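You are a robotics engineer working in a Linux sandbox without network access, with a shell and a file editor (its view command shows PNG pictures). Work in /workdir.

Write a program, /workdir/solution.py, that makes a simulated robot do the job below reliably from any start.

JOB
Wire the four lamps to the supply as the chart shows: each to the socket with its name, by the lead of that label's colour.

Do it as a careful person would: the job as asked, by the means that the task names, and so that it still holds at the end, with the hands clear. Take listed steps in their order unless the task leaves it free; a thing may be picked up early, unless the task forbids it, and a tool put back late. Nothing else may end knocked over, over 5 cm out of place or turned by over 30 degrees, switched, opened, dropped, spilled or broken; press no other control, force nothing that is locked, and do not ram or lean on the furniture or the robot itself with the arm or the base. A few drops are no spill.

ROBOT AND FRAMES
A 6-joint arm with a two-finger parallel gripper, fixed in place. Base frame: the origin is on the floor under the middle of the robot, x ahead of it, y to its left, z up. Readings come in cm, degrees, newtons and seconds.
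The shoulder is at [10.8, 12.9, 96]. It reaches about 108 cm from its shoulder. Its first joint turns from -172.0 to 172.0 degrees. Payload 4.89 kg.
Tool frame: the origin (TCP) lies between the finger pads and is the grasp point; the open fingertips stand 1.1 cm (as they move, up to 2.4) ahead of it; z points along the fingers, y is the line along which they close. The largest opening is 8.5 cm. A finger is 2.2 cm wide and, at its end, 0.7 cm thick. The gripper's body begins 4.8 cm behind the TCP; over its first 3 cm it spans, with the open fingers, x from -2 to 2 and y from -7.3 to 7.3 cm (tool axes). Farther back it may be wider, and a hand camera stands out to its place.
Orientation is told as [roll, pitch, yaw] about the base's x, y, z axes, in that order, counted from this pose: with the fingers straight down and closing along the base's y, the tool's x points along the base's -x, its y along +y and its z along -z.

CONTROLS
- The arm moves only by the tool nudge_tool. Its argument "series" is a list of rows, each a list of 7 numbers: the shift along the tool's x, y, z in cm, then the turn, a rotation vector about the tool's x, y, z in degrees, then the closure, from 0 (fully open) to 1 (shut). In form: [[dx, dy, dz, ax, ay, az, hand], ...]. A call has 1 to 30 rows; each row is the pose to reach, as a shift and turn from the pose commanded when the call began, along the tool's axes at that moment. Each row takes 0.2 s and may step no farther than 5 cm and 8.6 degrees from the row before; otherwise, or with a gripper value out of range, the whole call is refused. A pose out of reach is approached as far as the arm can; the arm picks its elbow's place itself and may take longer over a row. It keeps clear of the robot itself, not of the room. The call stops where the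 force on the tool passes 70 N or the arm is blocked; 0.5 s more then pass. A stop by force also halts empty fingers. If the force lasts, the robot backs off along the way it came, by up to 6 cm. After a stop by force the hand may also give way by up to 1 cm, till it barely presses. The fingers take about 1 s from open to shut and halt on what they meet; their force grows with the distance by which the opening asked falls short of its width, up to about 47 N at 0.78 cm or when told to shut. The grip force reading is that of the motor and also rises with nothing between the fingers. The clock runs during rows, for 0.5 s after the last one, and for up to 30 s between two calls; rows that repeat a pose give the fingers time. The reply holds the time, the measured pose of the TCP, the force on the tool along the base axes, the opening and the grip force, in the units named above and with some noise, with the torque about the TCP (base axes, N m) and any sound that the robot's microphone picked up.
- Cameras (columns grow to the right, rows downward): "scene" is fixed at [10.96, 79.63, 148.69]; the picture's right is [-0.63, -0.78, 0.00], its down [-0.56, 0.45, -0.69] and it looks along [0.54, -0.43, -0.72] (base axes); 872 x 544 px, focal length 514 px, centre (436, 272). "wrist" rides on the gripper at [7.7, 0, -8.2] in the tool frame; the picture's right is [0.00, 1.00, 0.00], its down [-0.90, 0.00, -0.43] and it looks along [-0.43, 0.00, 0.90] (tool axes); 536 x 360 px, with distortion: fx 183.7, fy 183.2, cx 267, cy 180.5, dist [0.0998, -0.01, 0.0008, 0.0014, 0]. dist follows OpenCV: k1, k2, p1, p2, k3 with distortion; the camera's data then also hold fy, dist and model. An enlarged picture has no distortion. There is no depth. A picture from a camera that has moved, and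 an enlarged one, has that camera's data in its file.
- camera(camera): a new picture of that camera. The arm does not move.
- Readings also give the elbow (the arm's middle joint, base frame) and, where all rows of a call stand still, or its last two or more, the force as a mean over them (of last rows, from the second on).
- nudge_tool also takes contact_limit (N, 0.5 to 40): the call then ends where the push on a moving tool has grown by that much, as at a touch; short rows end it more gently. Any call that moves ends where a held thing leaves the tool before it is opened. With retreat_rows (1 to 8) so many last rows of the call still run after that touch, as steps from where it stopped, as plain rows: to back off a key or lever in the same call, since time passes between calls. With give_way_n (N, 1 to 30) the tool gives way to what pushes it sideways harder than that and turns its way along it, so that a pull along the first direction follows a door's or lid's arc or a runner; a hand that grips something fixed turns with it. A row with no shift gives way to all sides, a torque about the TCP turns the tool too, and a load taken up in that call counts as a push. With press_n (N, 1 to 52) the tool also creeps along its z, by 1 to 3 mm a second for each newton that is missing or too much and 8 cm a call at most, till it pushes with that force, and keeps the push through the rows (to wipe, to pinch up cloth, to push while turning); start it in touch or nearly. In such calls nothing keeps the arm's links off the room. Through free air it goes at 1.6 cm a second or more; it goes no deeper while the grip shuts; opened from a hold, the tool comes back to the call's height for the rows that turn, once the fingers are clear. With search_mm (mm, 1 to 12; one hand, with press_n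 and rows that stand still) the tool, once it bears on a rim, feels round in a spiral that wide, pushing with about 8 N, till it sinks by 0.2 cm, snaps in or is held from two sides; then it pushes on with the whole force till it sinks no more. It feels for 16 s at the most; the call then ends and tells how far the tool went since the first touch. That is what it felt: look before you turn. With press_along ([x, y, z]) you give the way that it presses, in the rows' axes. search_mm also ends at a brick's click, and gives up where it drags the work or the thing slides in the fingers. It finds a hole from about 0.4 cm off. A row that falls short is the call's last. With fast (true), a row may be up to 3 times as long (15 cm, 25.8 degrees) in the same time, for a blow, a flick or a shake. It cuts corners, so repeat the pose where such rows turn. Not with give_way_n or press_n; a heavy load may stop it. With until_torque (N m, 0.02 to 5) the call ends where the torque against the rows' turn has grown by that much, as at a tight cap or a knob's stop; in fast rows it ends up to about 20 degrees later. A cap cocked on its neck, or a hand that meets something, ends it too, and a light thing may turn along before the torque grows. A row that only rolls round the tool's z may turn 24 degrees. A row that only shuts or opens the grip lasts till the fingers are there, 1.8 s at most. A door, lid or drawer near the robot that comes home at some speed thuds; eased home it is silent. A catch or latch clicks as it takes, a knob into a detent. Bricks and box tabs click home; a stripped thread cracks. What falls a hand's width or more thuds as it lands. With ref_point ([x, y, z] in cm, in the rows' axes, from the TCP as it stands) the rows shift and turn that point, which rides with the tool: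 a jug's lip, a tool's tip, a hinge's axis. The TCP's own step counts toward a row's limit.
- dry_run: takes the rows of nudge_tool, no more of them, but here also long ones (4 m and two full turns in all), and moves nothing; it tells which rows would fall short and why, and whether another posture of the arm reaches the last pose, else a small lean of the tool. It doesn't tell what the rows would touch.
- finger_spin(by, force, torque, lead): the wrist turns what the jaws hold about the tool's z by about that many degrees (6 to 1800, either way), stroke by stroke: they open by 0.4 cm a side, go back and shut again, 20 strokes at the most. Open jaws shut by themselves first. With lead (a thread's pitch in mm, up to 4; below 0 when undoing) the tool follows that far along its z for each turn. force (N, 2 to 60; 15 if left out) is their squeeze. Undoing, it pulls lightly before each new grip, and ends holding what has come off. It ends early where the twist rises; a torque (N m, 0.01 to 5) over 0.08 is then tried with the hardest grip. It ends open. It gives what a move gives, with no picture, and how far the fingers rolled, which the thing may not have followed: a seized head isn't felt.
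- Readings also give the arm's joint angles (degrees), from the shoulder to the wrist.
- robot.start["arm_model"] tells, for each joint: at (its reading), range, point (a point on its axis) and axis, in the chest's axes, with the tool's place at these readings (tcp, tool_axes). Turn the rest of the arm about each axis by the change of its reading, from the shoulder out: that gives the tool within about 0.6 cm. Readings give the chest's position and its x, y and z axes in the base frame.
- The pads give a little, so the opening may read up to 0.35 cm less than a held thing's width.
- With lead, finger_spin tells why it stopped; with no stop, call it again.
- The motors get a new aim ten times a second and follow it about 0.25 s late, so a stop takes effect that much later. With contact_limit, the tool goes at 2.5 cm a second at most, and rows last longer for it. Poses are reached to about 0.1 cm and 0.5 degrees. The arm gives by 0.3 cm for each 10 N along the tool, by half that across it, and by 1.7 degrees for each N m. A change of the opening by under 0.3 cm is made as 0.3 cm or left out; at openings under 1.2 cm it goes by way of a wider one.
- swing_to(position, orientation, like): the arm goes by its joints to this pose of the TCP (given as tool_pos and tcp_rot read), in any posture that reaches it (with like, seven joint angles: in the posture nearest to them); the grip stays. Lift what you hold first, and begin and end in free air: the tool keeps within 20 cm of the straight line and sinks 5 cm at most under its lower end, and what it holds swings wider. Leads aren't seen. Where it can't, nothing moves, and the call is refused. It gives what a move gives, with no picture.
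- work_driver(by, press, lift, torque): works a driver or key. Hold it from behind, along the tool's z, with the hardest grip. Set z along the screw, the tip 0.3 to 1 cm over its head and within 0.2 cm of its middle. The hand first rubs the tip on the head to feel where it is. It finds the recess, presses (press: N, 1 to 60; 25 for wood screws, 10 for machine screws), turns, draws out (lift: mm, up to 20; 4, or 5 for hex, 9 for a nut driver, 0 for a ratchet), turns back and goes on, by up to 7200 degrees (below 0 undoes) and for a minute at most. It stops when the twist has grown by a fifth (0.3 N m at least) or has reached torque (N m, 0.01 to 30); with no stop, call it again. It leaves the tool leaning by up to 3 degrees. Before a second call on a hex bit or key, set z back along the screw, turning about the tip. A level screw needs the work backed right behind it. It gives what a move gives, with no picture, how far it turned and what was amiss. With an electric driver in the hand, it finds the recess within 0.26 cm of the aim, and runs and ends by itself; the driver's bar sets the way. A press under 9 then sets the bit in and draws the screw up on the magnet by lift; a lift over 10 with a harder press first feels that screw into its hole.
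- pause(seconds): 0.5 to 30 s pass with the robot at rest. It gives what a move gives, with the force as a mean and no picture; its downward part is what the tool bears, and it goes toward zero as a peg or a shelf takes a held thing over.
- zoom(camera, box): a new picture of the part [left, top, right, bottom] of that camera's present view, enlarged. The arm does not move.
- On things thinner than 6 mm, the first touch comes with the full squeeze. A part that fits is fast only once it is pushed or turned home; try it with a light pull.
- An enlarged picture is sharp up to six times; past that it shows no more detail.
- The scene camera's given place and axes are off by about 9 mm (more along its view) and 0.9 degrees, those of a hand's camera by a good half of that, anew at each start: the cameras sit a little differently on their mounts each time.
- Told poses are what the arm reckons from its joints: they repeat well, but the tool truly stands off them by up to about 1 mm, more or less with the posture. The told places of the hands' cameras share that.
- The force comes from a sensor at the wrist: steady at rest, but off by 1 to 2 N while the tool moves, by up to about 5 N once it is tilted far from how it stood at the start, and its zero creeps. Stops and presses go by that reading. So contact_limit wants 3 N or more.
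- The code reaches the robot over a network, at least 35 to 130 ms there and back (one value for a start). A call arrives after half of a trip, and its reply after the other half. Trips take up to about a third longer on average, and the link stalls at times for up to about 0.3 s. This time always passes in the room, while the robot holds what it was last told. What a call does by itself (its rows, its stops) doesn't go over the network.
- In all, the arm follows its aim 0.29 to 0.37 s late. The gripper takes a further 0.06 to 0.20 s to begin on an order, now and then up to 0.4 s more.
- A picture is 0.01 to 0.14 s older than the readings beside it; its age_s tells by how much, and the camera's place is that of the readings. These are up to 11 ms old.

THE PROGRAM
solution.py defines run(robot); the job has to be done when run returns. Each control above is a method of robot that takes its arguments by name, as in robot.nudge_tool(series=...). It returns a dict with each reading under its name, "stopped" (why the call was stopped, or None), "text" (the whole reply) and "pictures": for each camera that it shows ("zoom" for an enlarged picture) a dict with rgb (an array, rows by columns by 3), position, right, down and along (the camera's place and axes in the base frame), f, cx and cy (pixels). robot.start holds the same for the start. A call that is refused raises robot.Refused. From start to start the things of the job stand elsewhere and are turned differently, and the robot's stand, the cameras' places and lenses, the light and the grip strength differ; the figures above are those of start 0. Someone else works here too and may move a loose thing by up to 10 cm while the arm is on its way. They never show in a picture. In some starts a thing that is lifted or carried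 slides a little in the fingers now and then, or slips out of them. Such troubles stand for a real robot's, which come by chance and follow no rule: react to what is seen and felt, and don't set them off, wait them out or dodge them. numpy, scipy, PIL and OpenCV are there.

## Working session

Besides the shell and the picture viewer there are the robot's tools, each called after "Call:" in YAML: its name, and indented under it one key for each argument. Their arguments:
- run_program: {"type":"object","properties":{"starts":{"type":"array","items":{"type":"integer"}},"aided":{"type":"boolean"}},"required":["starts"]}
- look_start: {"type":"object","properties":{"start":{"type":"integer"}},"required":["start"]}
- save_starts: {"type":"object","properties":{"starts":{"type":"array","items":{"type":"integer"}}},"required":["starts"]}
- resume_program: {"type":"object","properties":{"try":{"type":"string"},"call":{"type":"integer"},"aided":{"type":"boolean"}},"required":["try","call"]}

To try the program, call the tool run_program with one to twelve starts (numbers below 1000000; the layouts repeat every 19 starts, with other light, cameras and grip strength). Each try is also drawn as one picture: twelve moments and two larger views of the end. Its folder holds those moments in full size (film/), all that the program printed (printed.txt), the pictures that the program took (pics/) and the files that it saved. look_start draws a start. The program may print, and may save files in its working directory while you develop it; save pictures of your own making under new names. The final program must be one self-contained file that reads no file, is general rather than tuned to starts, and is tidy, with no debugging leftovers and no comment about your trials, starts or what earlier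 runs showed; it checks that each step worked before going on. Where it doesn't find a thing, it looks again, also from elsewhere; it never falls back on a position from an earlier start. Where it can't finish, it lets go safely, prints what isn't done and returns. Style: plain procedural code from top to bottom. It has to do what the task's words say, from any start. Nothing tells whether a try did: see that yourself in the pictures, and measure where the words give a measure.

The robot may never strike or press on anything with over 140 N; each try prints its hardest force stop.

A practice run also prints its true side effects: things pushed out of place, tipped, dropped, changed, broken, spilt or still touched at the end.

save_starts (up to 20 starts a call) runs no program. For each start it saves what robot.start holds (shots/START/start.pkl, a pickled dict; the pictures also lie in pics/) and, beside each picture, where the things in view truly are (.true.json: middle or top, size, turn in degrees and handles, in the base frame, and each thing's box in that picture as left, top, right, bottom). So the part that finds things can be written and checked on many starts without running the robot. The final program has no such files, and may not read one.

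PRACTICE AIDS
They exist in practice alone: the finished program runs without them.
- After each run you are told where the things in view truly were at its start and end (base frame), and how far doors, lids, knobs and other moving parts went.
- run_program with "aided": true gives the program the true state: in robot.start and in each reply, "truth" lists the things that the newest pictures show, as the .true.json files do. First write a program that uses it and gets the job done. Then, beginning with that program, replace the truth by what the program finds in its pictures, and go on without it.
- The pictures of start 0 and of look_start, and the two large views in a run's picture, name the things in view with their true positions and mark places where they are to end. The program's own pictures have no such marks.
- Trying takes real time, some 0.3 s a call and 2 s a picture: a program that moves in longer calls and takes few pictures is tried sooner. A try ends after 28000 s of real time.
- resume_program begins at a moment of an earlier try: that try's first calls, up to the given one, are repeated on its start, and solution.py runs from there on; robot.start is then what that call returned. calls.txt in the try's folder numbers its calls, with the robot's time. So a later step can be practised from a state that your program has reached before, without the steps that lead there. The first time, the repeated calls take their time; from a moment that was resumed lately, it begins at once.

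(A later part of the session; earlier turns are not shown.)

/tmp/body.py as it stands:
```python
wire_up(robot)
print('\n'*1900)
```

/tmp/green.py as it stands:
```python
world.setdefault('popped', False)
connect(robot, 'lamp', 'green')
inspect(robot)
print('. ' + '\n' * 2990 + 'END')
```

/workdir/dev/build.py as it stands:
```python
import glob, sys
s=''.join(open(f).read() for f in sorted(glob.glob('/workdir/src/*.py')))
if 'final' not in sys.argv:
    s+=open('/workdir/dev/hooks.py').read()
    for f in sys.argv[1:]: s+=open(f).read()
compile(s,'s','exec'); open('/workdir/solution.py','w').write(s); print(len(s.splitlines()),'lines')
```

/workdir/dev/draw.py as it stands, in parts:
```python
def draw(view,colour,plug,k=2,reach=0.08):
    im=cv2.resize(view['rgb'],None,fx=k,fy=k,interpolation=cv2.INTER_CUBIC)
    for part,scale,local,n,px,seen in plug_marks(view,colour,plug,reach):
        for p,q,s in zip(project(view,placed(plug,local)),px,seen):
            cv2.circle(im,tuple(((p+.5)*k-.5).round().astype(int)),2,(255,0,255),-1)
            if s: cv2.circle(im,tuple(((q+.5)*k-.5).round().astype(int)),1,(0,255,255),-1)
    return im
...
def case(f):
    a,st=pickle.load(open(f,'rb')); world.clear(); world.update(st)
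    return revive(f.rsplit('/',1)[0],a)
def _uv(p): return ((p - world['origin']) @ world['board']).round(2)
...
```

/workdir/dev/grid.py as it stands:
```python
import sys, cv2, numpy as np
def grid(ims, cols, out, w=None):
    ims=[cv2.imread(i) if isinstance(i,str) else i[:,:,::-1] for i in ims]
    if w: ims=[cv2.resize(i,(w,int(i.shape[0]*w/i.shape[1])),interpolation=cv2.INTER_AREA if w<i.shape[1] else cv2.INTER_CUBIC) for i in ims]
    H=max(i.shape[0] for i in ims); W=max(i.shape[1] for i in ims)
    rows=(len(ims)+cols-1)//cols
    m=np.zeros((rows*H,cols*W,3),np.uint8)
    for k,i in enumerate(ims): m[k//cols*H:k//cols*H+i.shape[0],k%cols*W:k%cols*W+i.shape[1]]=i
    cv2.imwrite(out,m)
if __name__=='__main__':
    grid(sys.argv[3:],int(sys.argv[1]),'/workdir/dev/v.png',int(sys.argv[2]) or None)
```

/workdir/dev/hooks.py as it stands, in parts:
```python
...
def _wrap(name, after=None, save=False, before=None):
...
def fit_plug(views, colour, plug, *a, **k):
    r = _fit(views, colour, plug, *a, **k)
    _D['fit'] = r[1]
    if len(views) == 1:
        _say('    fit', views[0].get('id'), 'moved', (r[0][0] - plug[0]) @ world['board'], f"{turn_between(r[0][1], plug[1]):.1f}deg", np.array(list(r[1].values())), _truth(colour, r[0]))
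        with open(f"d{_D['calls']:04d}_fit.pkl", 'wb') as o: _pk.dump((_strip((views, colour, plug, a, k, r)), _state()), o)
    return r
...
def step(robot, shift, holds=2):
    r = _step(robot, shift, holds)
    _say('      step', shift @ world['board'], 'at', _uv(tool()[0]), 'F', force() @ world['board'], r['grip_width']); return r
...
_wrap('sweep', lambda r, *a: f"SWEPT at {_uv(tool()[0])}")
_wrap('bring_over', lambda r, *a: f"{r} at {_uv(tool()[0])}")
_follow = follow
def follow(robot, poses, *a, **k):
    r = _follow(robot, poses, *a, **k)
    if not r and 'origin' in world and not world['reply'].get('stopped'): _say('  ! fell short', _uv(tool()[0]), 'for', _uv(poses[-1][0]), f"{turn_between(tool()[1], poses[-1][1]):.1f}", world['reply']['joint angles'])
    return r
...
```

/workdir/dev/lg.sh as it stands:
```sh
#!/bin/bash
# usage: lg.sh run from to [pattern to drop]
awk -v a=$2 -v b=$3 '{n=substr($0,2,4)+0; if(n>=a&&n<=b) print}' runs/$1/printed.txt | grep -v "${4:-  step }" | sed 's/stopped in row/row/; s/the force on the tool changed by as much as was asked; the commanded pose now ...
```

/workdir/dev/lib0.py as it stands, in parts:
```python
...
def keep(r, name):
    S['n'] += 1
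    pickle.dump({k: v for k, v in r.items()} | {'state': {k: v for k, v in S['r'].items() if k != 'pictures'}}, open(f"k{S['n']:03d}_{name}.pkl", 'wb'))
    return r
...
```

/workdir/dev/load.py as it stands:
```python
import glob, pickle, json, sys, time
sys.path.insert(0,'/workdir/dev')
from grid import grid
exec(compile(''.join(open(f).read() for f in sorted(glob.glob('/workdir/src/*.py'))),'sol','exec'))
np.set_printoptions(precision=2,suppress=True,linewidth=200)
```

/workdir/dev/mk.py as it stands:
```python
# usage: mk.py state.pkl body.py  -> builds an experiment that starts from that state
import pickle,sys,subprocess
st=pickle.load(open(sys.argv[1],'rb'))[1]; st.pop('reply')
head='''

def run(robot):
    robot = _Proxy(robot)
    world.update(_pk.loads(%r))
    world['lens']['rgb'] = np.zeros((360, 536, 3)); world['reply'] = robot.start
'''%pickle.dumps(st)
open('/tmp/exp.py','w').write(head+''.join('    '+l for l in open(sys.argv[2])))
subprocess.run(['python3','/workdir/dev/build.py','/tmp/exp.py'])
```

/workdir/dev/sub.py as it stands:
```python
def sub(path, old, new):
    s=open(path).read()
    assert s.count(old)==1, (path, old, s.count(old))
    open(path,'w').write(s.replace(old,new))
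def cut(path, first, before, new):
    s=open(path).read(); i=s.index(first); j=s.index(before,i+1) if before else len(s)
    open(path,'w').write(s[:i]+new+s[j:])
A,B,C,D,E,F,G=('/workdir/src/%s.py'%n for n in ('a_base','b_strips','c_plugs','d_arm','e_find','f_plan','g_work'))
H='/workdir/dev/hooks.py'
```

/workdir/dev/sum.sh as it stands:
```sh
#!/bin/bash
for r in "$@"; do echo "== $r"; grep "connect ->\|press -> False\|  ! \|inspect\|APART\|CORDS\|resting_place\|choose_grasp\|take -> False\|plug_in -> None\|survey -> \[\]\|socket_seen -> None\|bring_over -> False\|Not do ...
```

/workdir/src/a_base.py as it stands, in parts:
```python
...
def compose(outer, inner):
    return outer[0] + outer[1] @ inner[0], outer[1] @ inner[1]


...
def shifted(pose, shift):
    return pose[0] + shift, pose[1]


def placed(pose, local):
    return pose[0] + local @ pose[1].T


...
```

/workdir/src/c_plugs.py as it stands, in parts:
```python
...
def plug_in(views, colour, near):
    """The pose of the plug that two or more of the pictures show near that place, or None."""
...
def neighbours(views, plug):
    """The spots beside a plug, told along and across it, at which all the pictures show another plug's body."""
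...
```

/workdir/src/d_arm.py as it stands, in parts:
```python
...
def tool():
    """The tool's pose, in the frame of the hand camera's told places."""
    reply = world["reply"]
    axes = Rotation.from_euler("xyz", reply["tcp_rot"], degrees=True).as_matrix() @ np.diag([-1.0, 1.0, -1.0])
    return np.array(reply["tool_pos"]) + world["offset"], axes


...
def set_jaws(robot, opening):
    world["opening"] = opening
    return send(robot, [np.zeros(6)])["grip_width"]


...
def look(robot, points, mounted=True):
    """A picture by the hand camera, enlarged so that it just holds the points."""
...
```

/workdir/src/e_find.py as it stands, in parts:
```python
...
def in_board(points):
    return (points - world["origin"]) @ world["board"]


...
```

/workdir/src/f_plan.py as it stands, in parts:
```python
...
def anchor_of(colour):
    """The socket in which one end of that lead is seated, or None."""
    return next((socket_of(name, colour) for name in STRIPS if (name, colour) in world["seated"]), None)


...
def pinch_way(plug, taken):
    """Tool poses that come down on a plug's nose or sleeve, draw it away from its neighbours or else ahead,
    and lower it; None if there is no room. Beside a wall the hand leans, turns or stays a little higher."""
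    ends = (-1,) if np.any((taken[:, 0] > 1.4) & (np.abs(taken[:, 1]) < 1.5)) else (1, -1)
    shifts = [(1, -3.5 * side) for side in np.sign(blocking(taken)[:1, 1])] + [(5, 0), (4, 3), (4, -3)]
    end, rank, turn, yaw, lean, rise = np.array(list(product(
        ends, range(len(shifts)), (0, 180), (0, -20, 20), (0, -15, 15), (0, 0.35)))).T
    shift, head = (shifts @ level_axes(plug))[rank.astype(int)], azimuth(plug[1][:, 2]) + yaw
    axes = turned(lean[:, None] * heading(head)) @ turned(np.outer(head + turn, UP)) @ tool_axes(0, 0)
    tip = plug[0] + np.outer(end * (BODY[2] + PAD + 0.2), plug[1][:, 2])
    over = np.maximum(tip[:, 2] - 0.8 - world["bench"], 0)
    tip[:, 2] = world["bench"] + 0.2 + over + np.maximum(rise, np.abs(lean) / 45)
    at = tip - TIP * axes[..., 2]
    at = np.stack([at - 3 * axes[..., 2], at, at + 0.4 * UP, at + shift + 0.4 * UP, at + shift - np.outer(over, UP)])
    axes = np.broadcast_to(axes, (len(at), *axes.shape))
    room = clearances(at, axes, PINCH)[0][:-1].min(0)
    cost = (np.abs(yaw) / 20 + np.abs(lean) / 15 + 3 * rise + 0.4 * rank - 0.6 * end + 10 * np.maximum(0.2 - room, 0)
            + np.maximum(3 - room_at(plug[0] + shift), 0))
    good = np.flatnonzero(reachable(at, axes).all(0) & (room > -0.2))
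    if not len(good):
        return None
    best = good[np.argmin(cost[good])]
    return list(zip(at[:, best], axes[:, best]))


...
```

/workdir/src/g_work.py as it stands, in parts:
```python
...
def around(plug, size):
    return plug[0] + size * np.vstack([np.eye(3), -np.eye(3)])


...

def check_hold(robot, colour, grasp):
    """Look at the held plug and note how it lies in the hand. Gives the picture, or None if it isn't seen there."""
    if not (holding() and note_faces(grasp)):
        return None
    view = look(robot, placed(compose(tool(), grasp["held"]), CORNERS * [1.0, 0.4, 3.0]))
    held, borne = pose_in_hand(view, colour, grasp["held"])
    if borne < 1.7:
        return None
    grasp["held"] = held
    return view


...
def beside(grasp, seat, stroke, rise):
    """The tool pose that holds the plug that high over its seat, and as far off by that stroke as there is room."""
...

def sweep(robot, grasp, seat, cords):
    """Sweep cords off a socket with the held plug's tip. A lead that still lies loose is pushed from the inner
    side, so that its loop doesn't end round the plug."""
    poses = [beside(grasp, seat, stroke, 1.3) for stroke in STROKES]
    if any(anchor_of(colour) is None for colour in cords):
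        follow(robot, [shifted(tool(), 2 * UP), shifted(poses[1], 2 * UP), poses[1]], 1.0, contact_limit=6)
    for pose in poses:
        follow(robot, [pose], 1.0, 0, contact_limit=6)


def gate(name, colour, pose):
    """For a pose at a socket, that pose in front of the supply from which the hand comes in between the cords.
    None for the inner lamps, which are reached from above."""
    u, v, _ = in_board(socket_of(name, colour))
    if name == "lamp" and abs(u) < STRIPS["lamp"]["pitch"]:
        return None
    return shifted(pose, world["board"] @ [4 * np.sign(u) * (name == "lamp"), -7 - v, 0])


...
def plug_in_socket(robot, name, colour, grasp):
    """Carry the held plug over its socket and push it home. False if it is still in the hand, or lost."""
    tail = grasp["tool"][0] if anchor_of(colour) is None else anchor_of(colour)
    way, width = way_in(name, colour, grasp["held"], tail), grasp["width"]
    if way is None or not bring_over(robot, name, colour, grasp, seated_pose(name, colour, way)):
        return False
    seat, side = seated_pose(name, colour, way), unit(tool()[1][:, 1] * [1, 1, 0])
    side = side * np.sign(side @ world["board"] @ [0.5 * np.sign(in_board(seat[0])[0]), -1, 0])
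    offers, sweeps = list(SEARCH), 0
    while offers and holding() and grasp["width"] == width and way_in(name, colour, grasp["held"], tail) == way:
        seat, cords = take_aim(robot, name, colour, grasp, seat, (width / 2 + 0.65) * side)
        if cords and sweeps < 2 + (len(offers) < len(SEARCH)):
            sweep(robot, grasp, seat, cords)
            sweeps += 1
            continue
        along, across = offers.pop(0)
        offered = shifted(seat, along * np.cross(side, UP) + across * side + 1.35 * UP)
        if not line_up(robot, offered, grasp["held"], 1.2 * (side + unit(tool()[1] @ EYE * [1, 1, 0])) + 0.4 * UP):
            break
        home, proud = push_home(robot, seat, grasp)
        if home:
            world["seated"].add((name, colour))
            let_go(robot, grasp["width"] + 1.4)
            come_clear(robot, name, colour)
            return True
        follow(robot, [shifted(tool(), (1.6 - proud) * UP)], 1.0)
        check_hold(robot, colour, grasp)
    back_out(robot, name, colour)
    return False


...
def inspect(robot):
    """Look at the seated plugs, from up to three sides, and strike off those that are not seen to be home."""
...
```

View /workdir/dev/v.png

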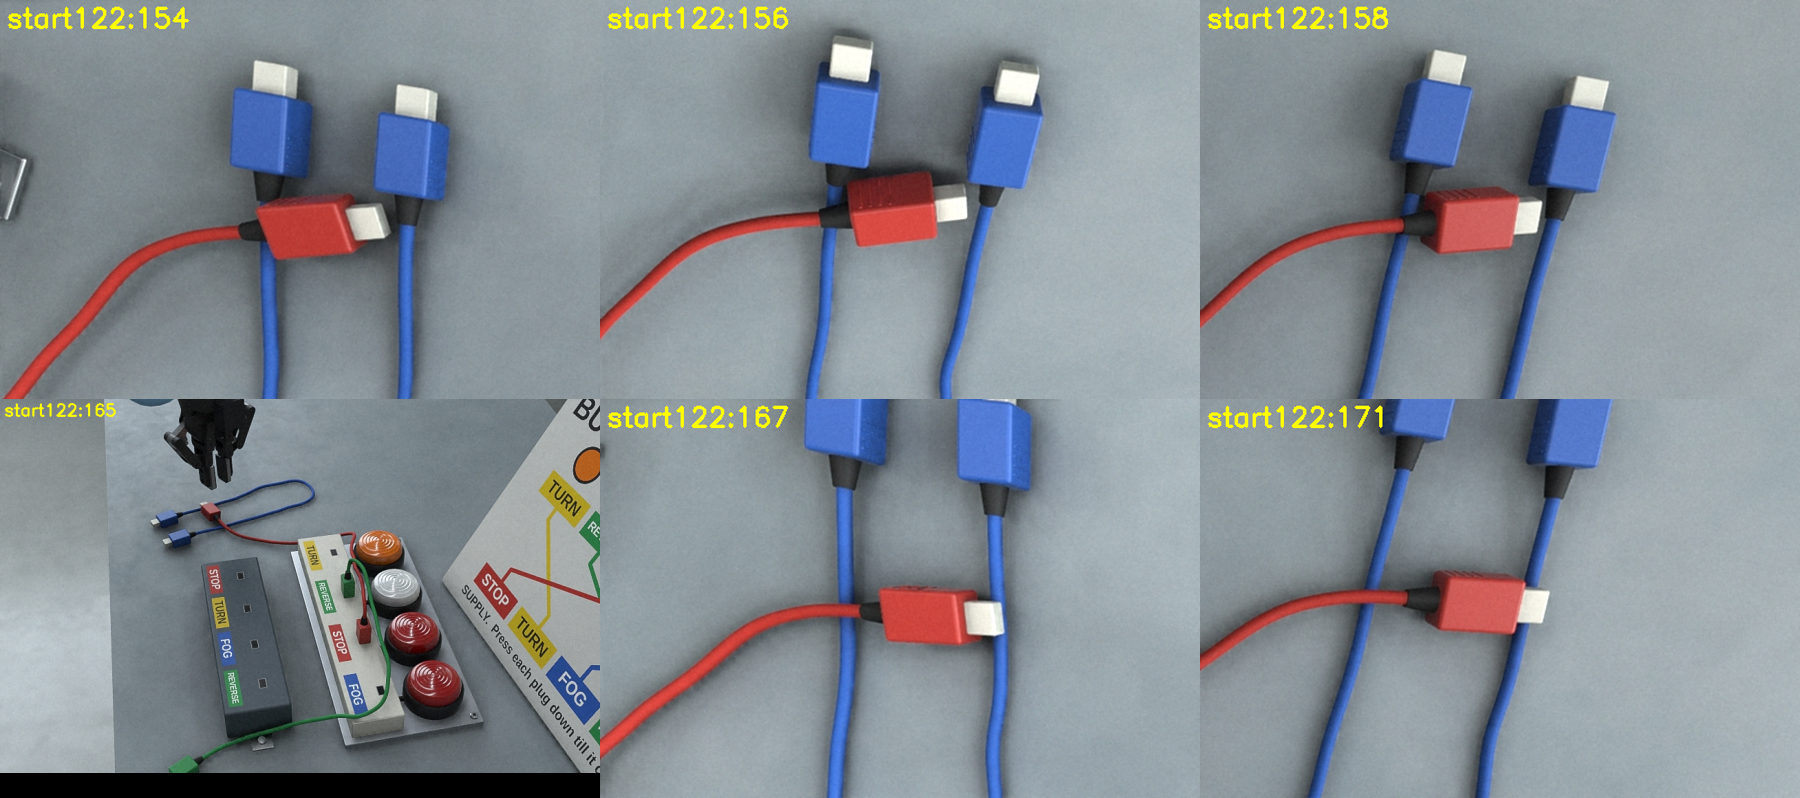

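```bash
cd /workdir && grep "passed its limit" runs/0[34]*/printed.txt | cut -c1-400; cat > /tmp/q.py <<'EOF'
exec(open('/workdir/dev/load.py').read()); exec(open('dev/draw.py').read())
a=case('runs/043_start122/d0158_plug_in.pkl'); plug=plug_in(*a); taken=neighbours(a[0],plug)
for p in pinch_way(plug,taken): print(_uv(p[0]), _uv(placed(p,TIP*UP)), (p[1][:,2]@world['board']).round(2))
print(taken)
a=case('runs/043_start122/d0147_resting_place.pkl')
L=in_board(world['lying']); print(len(L), L[(abs(L[:,0]+25)<5)&(abs(L[:,1]+5)<5)][:, :2].round(1).tolist()[:60])
EOF
python3 /tmp/q.py
```

```text
runs/043_start122/printed.txt:[ 162  308.4]   ! nudge_tool stopped in row 6: the force on the tool passed its limit at 70 N (the readings are from after the stop); the commanded pose is now the measured one None F [-0.3, 0.8, 6.2] w 0.0 at [-25.39  -0.59   3.3 ]
[-22.85  -3.15   6.04] [-22.85  -3.15   3.61] [ 0.  0. -1.]
[-22.85  -3.15   3.04] [-22.85  -3.15   0.61] [ 0.  0. -1.]
[-22.85  -3.15   3.44] [-22.85  -3.15   1.01] [ 0.  0. -1.]
[-25.5   -0.66   3.44] [-25.5   -0.66   1.01] [ 0.  0. -1.]
[-25.5   -0.66   2.63] [-25.5   -0.66   0.2 ] [ 0.  0. -1.]
[[-2.   2.4]
 [-1.5  2.4]
 [-1.   1.9]
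 [-1.   2.4]
 [-0.5  1.9]
 [-0.5  2.4]
 [ 2.5  1.4]
 [ 2.5  1.9]
 [ 3.   1.4]
 [ 3.   1.9]
 [ 3.   2.4]]
1850 [[-28.0, -9.5], [-27.5, -9.5], [-27.0, -9.5], [-26.5, -9.5], [-26.0, -9.5], [-28.0, -9.0], [-27.5, -9.0], [-27.0, -9.0], [-26.5, -9.0], [-26.0, -9.0], [-25.5, -9.0], [-28.5, -8.5], [-28.0, -8.5], [-27.5, -8.5], [-27.0, -8.5], [-26.5, -8.5], [-26.0, -8.5], [-25.5, -8.5], [-23.0, -8.5], [-28.5, -8.0], [-28.0, -8.0], [-27.5, -8.0], [-27.0, -8.0], [-26.5, -8.0], [-26.0, -8.0], [-25.5, -8.0], [-23.5, -8.0], [-23.0, -8.0], [-22.5, -8.0], [-22.0, -8.0], [-21.5, -8.0], [-28.5, -7.5], [-28.0, -7.5], [-27.5, -7.5], [-27.0, -7.5], [-26.5, -7.5], [-26.0, -7.5], [-23.5, -7.5], [-23.0, -7.5], [-22.5, -7.5], [-22.0, -7.5], [-21.5, -7.5], [-21.0, -7.5], [-28.0, -7.0], [-27.5, -7.0], [-27.0, -7.0], [-26.5, -7.0], [-26.0, -7.0], [-23.5, -7.0], [-23.0, -7.0], [-22.5, -7.0], [-22.0, -7.0], [-21.5, -7.0], [-21.0, -7.0], [-27.5, -6.5], [-27.0, -6.5], [-24.0, -6.5], [-23.5, -6.5], [-23.0, -6.5], [-22.5, -6.5]]
```

```bash
cd /workdir && cat > /tmp/p.py <<'EOF'
exec(open('/workdir/dev/sub.py').read())
sub(F,'''    at = np.stack([at - 3 * axes[..., 2], at, at + 0.4 * UP, at + shift + 0.4 * UP, at + shift - np.outer(over, UP)])
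''','''    at = np.stack([at - 3 * axes[..., 2], at, at + 0.4 * UP, at + shift + 0.4 * UP,
                   at + shift + np.outer(np.minimum(0.8 - over, 0.4), UP)])
''')
cut(G,'def sweep(','def gate(','''def sweep(robot, grasp, seat, start):
    """Sweep cords off a socket with the held plug's tip. Unless start is None, the plug is first lifted over them
    to the place of that stroke."""
    poses = [beside(grasp, seat, stroke, 1.3) for stroke in STROKES]
    if start is not None:
        follow(robot, [shifted(tool(), 4 * UP), shifted(poses[start], 4 * UP), poses[start]], 1.0, contact_limit=6)
    for pose in poses:
        follow(robot, [pose], 1.0, 0, contact_limit=6)


''')
sub(G,'''def check_hold(''','''def stays_down(robot, colour, grasp, seat):
    """Open the jaws and see whether the plug stays on its seat. If it rises, as on a pinched cord, grip it again."""
    set_jaws(robot, grasp["width"] + 1.4)
    view = look(robot, around(seat, 2.5))
    plug, borne = fit_plug([view], colour, seat, (0.05, 0.05, 0.4, 2, 2, 1), (0.4, 0.2, 0.1, 0.06))
    rise = plug[0][2] - seat[0][2]
    if borne["body"] < 0.5 or rise < 0.12:
        return True
    step(robot, rise * UP, 0)
    set_jaws(robot, 0)
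    return False


def check_hold(''')
sub(G,'''    offers, sweeps = list(SEARCH), 0
''','''    offers, sweeps, pinches = list(SEARCH), 0, 0
''')
sub(G,'''            sweep(robot, grasp, seat, cords)
''','''            # A lead that lies loose is pushed from the inner side, so that its loop doesn't end round the plug.
            sweep(robot, grasp, seat, 1 if any(anchor_of(other) is None for other in cords) else None)
''')
sub(G,'''        if home:
''','''        if home and (pinches > 2 or stays_down(robot, colour, grasp, seat)):
''')
sub(G,'''        follow(robot, [shifted(tool(), (1.6 - proud) * UP)], 1.0)
        check_hold(robot, colour, grasp)
''','''        follow(robot, [shifted(tool(), (1.6 - proud) * UP)], 1.0)
        if check_hold(robot, colour, grasp) and "snap" in world["heard"]:
            offers, pinches = list(SEARCH), pinches + 1
            sweep(robot, grasp, seat, pinches % 2)
''')
sub(H,'''_wrap('bring_over',''','''_wrap('stays_down', lambda r, *a: 'down' if r else 'RISES')
_wrap('bring_over',''')
EOF
python3 /tmp/p.py; sed -i 's/\\|CORDS/\\|CORDS\\|RISES/' dev/sum.sh; sed "s/'lamp', 'green'/'lamp', 'yellow'/" /tmp/green.py > /tmp/y3.py; python3 dev/mk.py runs/043_start143/d0352_connect.pkl /tmp/y3.py
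```

```text
1719 lines
```

Call:
resume_program:
  try: "043_start143"
  call: 267

```text
start 143: the program ran to its end; ended at 643 s after 74 calls; force stops 0; side effects: none; picture: runs/045_start143/film.png
truly, at the start (base frame, cm): blue test lead middle [44.1, 76.4, 74.4]; blue plug middle [30.9, 77.7, 74.7], turned -84.0 degrees; blue plug middle [32.1, 73.1, 74.7], turned -87.0 degrees; red test lead middle [44.2, 70.2, 74.5]; red plug middle [38.0, 58.8, 74.7], turned -19.0 degrees; red plug middle [42.7, 57.5, 74.7], turned -18.0 degrees; green test lead middle [86.4, 31.4, 74.4]; green plug middle [73.4, 30.4, 74.7], turned -80.0 degrees; green plug middle [75.0, 26.0, 74.7], turned -73.0 degrees; yellow test lead middle [93.7, 25.8, 74.4]; yellow plug middle [83.6, 18.1, 74.7], turned -45.0 degrees; yellow plug middle [87.0, 14.8, 74.7], turned -42.0 degrees
truly, at the end (base frame, cm): blue test lead middle [46.9, 60.7, 76.5]; blue plug middle [34.8, 72.0, 74.7], turned -128.0 degrees; blue plug middle [37.4, 49.0, 75.0], turned -63.0 degrees; red test lead middle [53.9, 52.0, 81.9]; red plug middle [47.7, 46.2, 79.6], turned -45.0 degrees; red plug middle [65.7, 46.0, 78.7], turned -45.0 degrees; green test lead middle [66.7, 43.7, 85.7]; green plug middle [60.1, 51.6, 78.7], turned -46.0 degrees; green plug middle [60.4, 33.6, 79.5], turned -44.0 degrees; yellow test lead middle [58.6, 45.1, 85.3]; yellow plug middle [52.0, 42.1, 79.5], turned -46.0 degrees; yellow plug middle [54.5, 57.3, 78.7], turned -45.0 degrees
































































































































































































































































































































































































































































































































































































































































































































































































































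































































































































































































































































































































































































































































































































































































































































































































































































































































































































































































































































































































































































































































































































































































































































































































































































































































































































































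END
```

```bash
cd /workdir && dev/lg.sh 045_start143 25 200 | cut -c1-150 | grep -v '^$' | tail -32; cat > /tmp/mkpinch.py <<'EOF'
import sys,subprocess
run,pk,held,hole=sys.argv[1:5]
open('/tmp/pinch.py','w').write(f'''world.setdefault('popped', False)
h = np.array({held}); a = np.radians(h[3]); n = np.array([np.cos(a), 0, np.sin(a)])
way = 1
hx = np.array([0, 1.0, 0]); held = (h[:3], np.column_stack([hx, np.cross(n, hx), n]))
world['opening'] = 0; world['heard'] = 'snap'
look(robot, around(compose(tool(), held), 2))
grasp = dict(held=held, width=1.8, tool=tool(), top=np.array([0, 1.0, 0]), fit=True, opening=3.4)
G = globals(); keep = {{k: G[k] for k in ('bring_over', 'take_aim', 'line_up', 'push_home')}}
def once(k, value):
    def f(*a):
        G[k] = keep[k]
        return value(*a)
    G[k] = f
once('bring_over', lambda *a: True)
once('take_aim', lambda r, n, c, g, seat, s: (shifted(seat, world['board'] @ {hole}), []))
once('line_up', lambda *a: True)
once('push_home', lambda *a: (True, 0.0))
print(plug_in_socket(robot, 'lamp', 'yellow', grasp))
inspect(robot)
print('. ' + '\\n' * 2990 + 'END')
''')
subprocess.run(['python3','dev/mk.py',f'runs/{run}/{pk}','/tmp/pinch.py'])
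EOF
python3 /tmp/mkpinch.py 043_start143 d0333_socket_seen.pkl "[-0.44,-0.03,2.11,59.5]" "[-0.05,0.06,0]"
```

```text
[  26  533.3] plug_in -> [25.91 -8.04  0.81] head 43 down 8 roll 0 (1.6s)
[  26  533.3] choose_grasp -> fit True cost 0.0 w 1.8 open 3.4 held [-0.36  0.    2.12] a 60.0 yaw 0.0 gap 0.30 
[  28  539.4]     fit 28 moved [-0.02  0.01  0.03] 1.0deg [1. 1. 1.] 
[  30  542.1]     fit 30 moved [-0.   -0.02  0.01] 0.2deg [1. 1. 1.] 
[  31  543.9] take -> True width 1.8 
[  33  545.2] pose_in_hand -> [-0.25 -0.02  2.12] a 59.9 yaw -0.2 gap 0.36 borne 4.9 est tilt 81.9 
[  36  576.1] pose_in_hand -> [-0.25 -0.02  2.13] a 59.2 yaw 0.1 gap 0.35 borne 4.2 est tilt 0.8 (1.3s)
[  37  581.3] bring_over -> True at [-12.02  11.18   8.28] (1.5s)
[  42  586.3] pose_in_hand -> [-0.33 -0.03  2.21] a 59.6 yaw 0.0 gap 0.38 borne 4.3 est tilt 0.8 
[  42  586.3] socket_seen -> [-0.07  0.03  0.  ] 
[  43  588.2] cords_at -> - 
[  43  588.2] take_aim -> [-0.32 -0.03  2.18] a 59.6 yaw 0.0 gap 0.37 tip [ 0.85 -0.03  4.16] 
[  47  594.8] line_up -> err [ 0.02 -0.02 -0.05] 0.4 
[  54  602.3]   ! nudge_tool None snap F [-0.5, -2.5, 17.8] w 1.8 at [-11.99  11.21   6.4 ]
[  57  607.5] press -> True -0.00 
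[  59  608.7]     fit 59 moved [0.01 0.01 0.03] 0.3deg [0.79 0.   0.8 ] 
[  59  608.7] stays_down -> down 
[  63  613.3]   ! nudge_tool row 4: LIMIT None F [2.5, 0.0, 0.1] w 3.21 at [-14.68  -3.6   12.14]
[  64  619.9]   ! nudge_tool row 1: LIMIT None F [4.3, 0.4, -0.9] w 3.21 at [-14.76  -4.01  12.13]
[  67  637.7] come_clear -> at [-23.94   3.99  30.07] 
[  67  637.7] connect -> ======= lamp yellow True (11.8s)
[  69  641.1]     fit 69 moved [-0.04 -0.02  0.11] 0.8deg [1.   0.67 1.  ] 
[  70  641.1]     fit 70 moved [-0.05  0.04  0.04] 1.0deg [1.   0.67 1.  ] 
[  71  641.1]     fit 71 moved [-0.01  0.01  0.06] 0.5deg [1.   0.67 1.  ] 
[  72  641.1]     fit 72 moved [-0.07  0.01  0.09] 1.1deg [1. 0. 1.] 
[  73  641.1]     fit 73 moved [-0.01 -0.01  0.01] 2.0deg [1. 1. 1.] 
[  74  641.1]     fit 74 moved [-0.02 -0.03  0.16] 0.9deg [1. 0. 1.] 
[  74  641.1] inspect -> open [('supply', 'blue'), ('lamp', 'blue')] (1.9s)
1735 lines
```

Call:
resume_program:
  try: "043_start143"
  call: 346

```text
start 143: the program ran to its end; ended at 667 s after 16 calls; force stops 0; side effects: none; picture: runs/046_start143/film.png
truly, at the start (base frame, cm): blue test lead middle [44.1, 76.4, 74.4]; blue plug middle [30.9, 77.7, 74.7], turned -84.0 degrees; blue plug middle [32.1, 73.1, 74.7], turned -87.0 degrees; red test lead middle [44.2, 70.2, 74.5]; red plug middle [38.0, 58.8, 74.7], turned -19.0 degrees; red plug middle [42.7, 57.5, 74.7], turned -18.0 degrees; green test lead middle [86.4, 31.4, 74.4]; green plug middle [73.4, 30.4, 74.7], turned -80.0 degrees; green plug middle [75.0, 26.0, 74.7], turned -73.0 degrees; yellow test lead middle [93.7, 25.8, 74.4]; yellow plug middle [83.6, 18.1, 74.7], turned -45.0 degrees; yellow plug middle [87.0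, 14.8, 74.7], turned -42.0 degrees
truly, at the end (base frame, cm): blue test lead middle [49.2, 62.0, 76.7]; blue plug middle [36.9, 70.7, 74.7], turned -113.0 degrees; blue plug middle [38.5, 51.8, 75.0], turned -60.0 degrees; red test lead middle [57.8, 53.7, 81.9]; red plug middle [47.8, 46.3, 79.5], turned -46.0 degrees; red plug middle [65.8, 46.0, 78.7], turned -45.0 degrees; green test lead middle [66.6, 43.8, 86.0]; green plug middle [60.1, 51.6, 78.7], turned -46.0 degrees; green plug middle [60.4, 33.6, 79.5], turned -44.0 degrees; yellow test lead middle [58.5, 45.2, 85.4]; yellow plug middle [52.0, 42.1, 79.5], turned -46.0 degrees; yellow plug middle [54.4, 57.3, 78.8], turned -45.0 degrees


















































































































































































































































































































































































































































































































































































































































































































































































































































































































































































































































































































































































































































































































































































































































































































































































































































































































































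













































































































































































































































































































































































































































































































































































































































































































































































































































END
```

```bash
cd /workdir && dev/lg.sh 046_start143 0 30; ls runs | tail -30; wc -l src/*.py
```

```text
[   3  641.1]     fit 3 moved [-0.02 -0.01  0.05] 1.7deg [0.85 0.22 0.9 ] 
[   3  641.1] stays_down -> down 
[   9  663.6] come_clear -> at [-16.03  -9.9   30.  ] 
True
[  11  665.4]     fit 11 moved [-0.03 -0.03  0.07] 0.8deg [1.   0.67 1.  ] 
[  12  665.4]     fit 12 moved [-0.02  0.03  0.01] 1.1deg [1.   0.67 1.  ] 
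[  13  665.4]     fit 13 moved [-0.05 -0.03  0.03] 1.9deg [0.86 0.67 1.  ] 
[  14  665.4]     fit 14 moved [-0.05 -0.01  0.07] 1.3deg [1. 0. 1.] 
[  15  665.4]     fit 15 moved [ 0.04 -0.02  0.13] 0.7deg [1. 0. 1.] 
[  16  665.4]     fit 16 moved [ 0.01 -0.04  0.12] 1.0deg [1. 0. 1.] 
[  16  665.4] inspect -> open [('supply', 'blue'), ('lamp', 'blue')] (1.6s)
. 



















































































































































































































































































































































































































































































































































































































































































































































































































































































































































































































































































































































































































































































































































































































































































































































































































































































































































































































































































































































































































































































































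

























































































































































































































































































































































































































































































































































































































































































































































































































































































































































































END
038_start111
039_start111
040_start111
041_start112
041_start113
041_start114
041_start115
041_start116
041_start117
041_start118
041_start119
041_start120
041_start124
041_start130
042_start119
043_start121
043_start122
043_start123
043_start125
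043_start126
043_start127
043_start128
043_start129
043_start135
043_start138
043_start143
043_start149
044_start143
045_start143
046_start143
  220 src/a_base.py
  171 src/b_strips.py
  313 src/c_plugs.py
  239 src/d_arm.py
   99 src/e_find.py
  152 src/f_plan.py
  418 src/g_work.py
 1612 total
```

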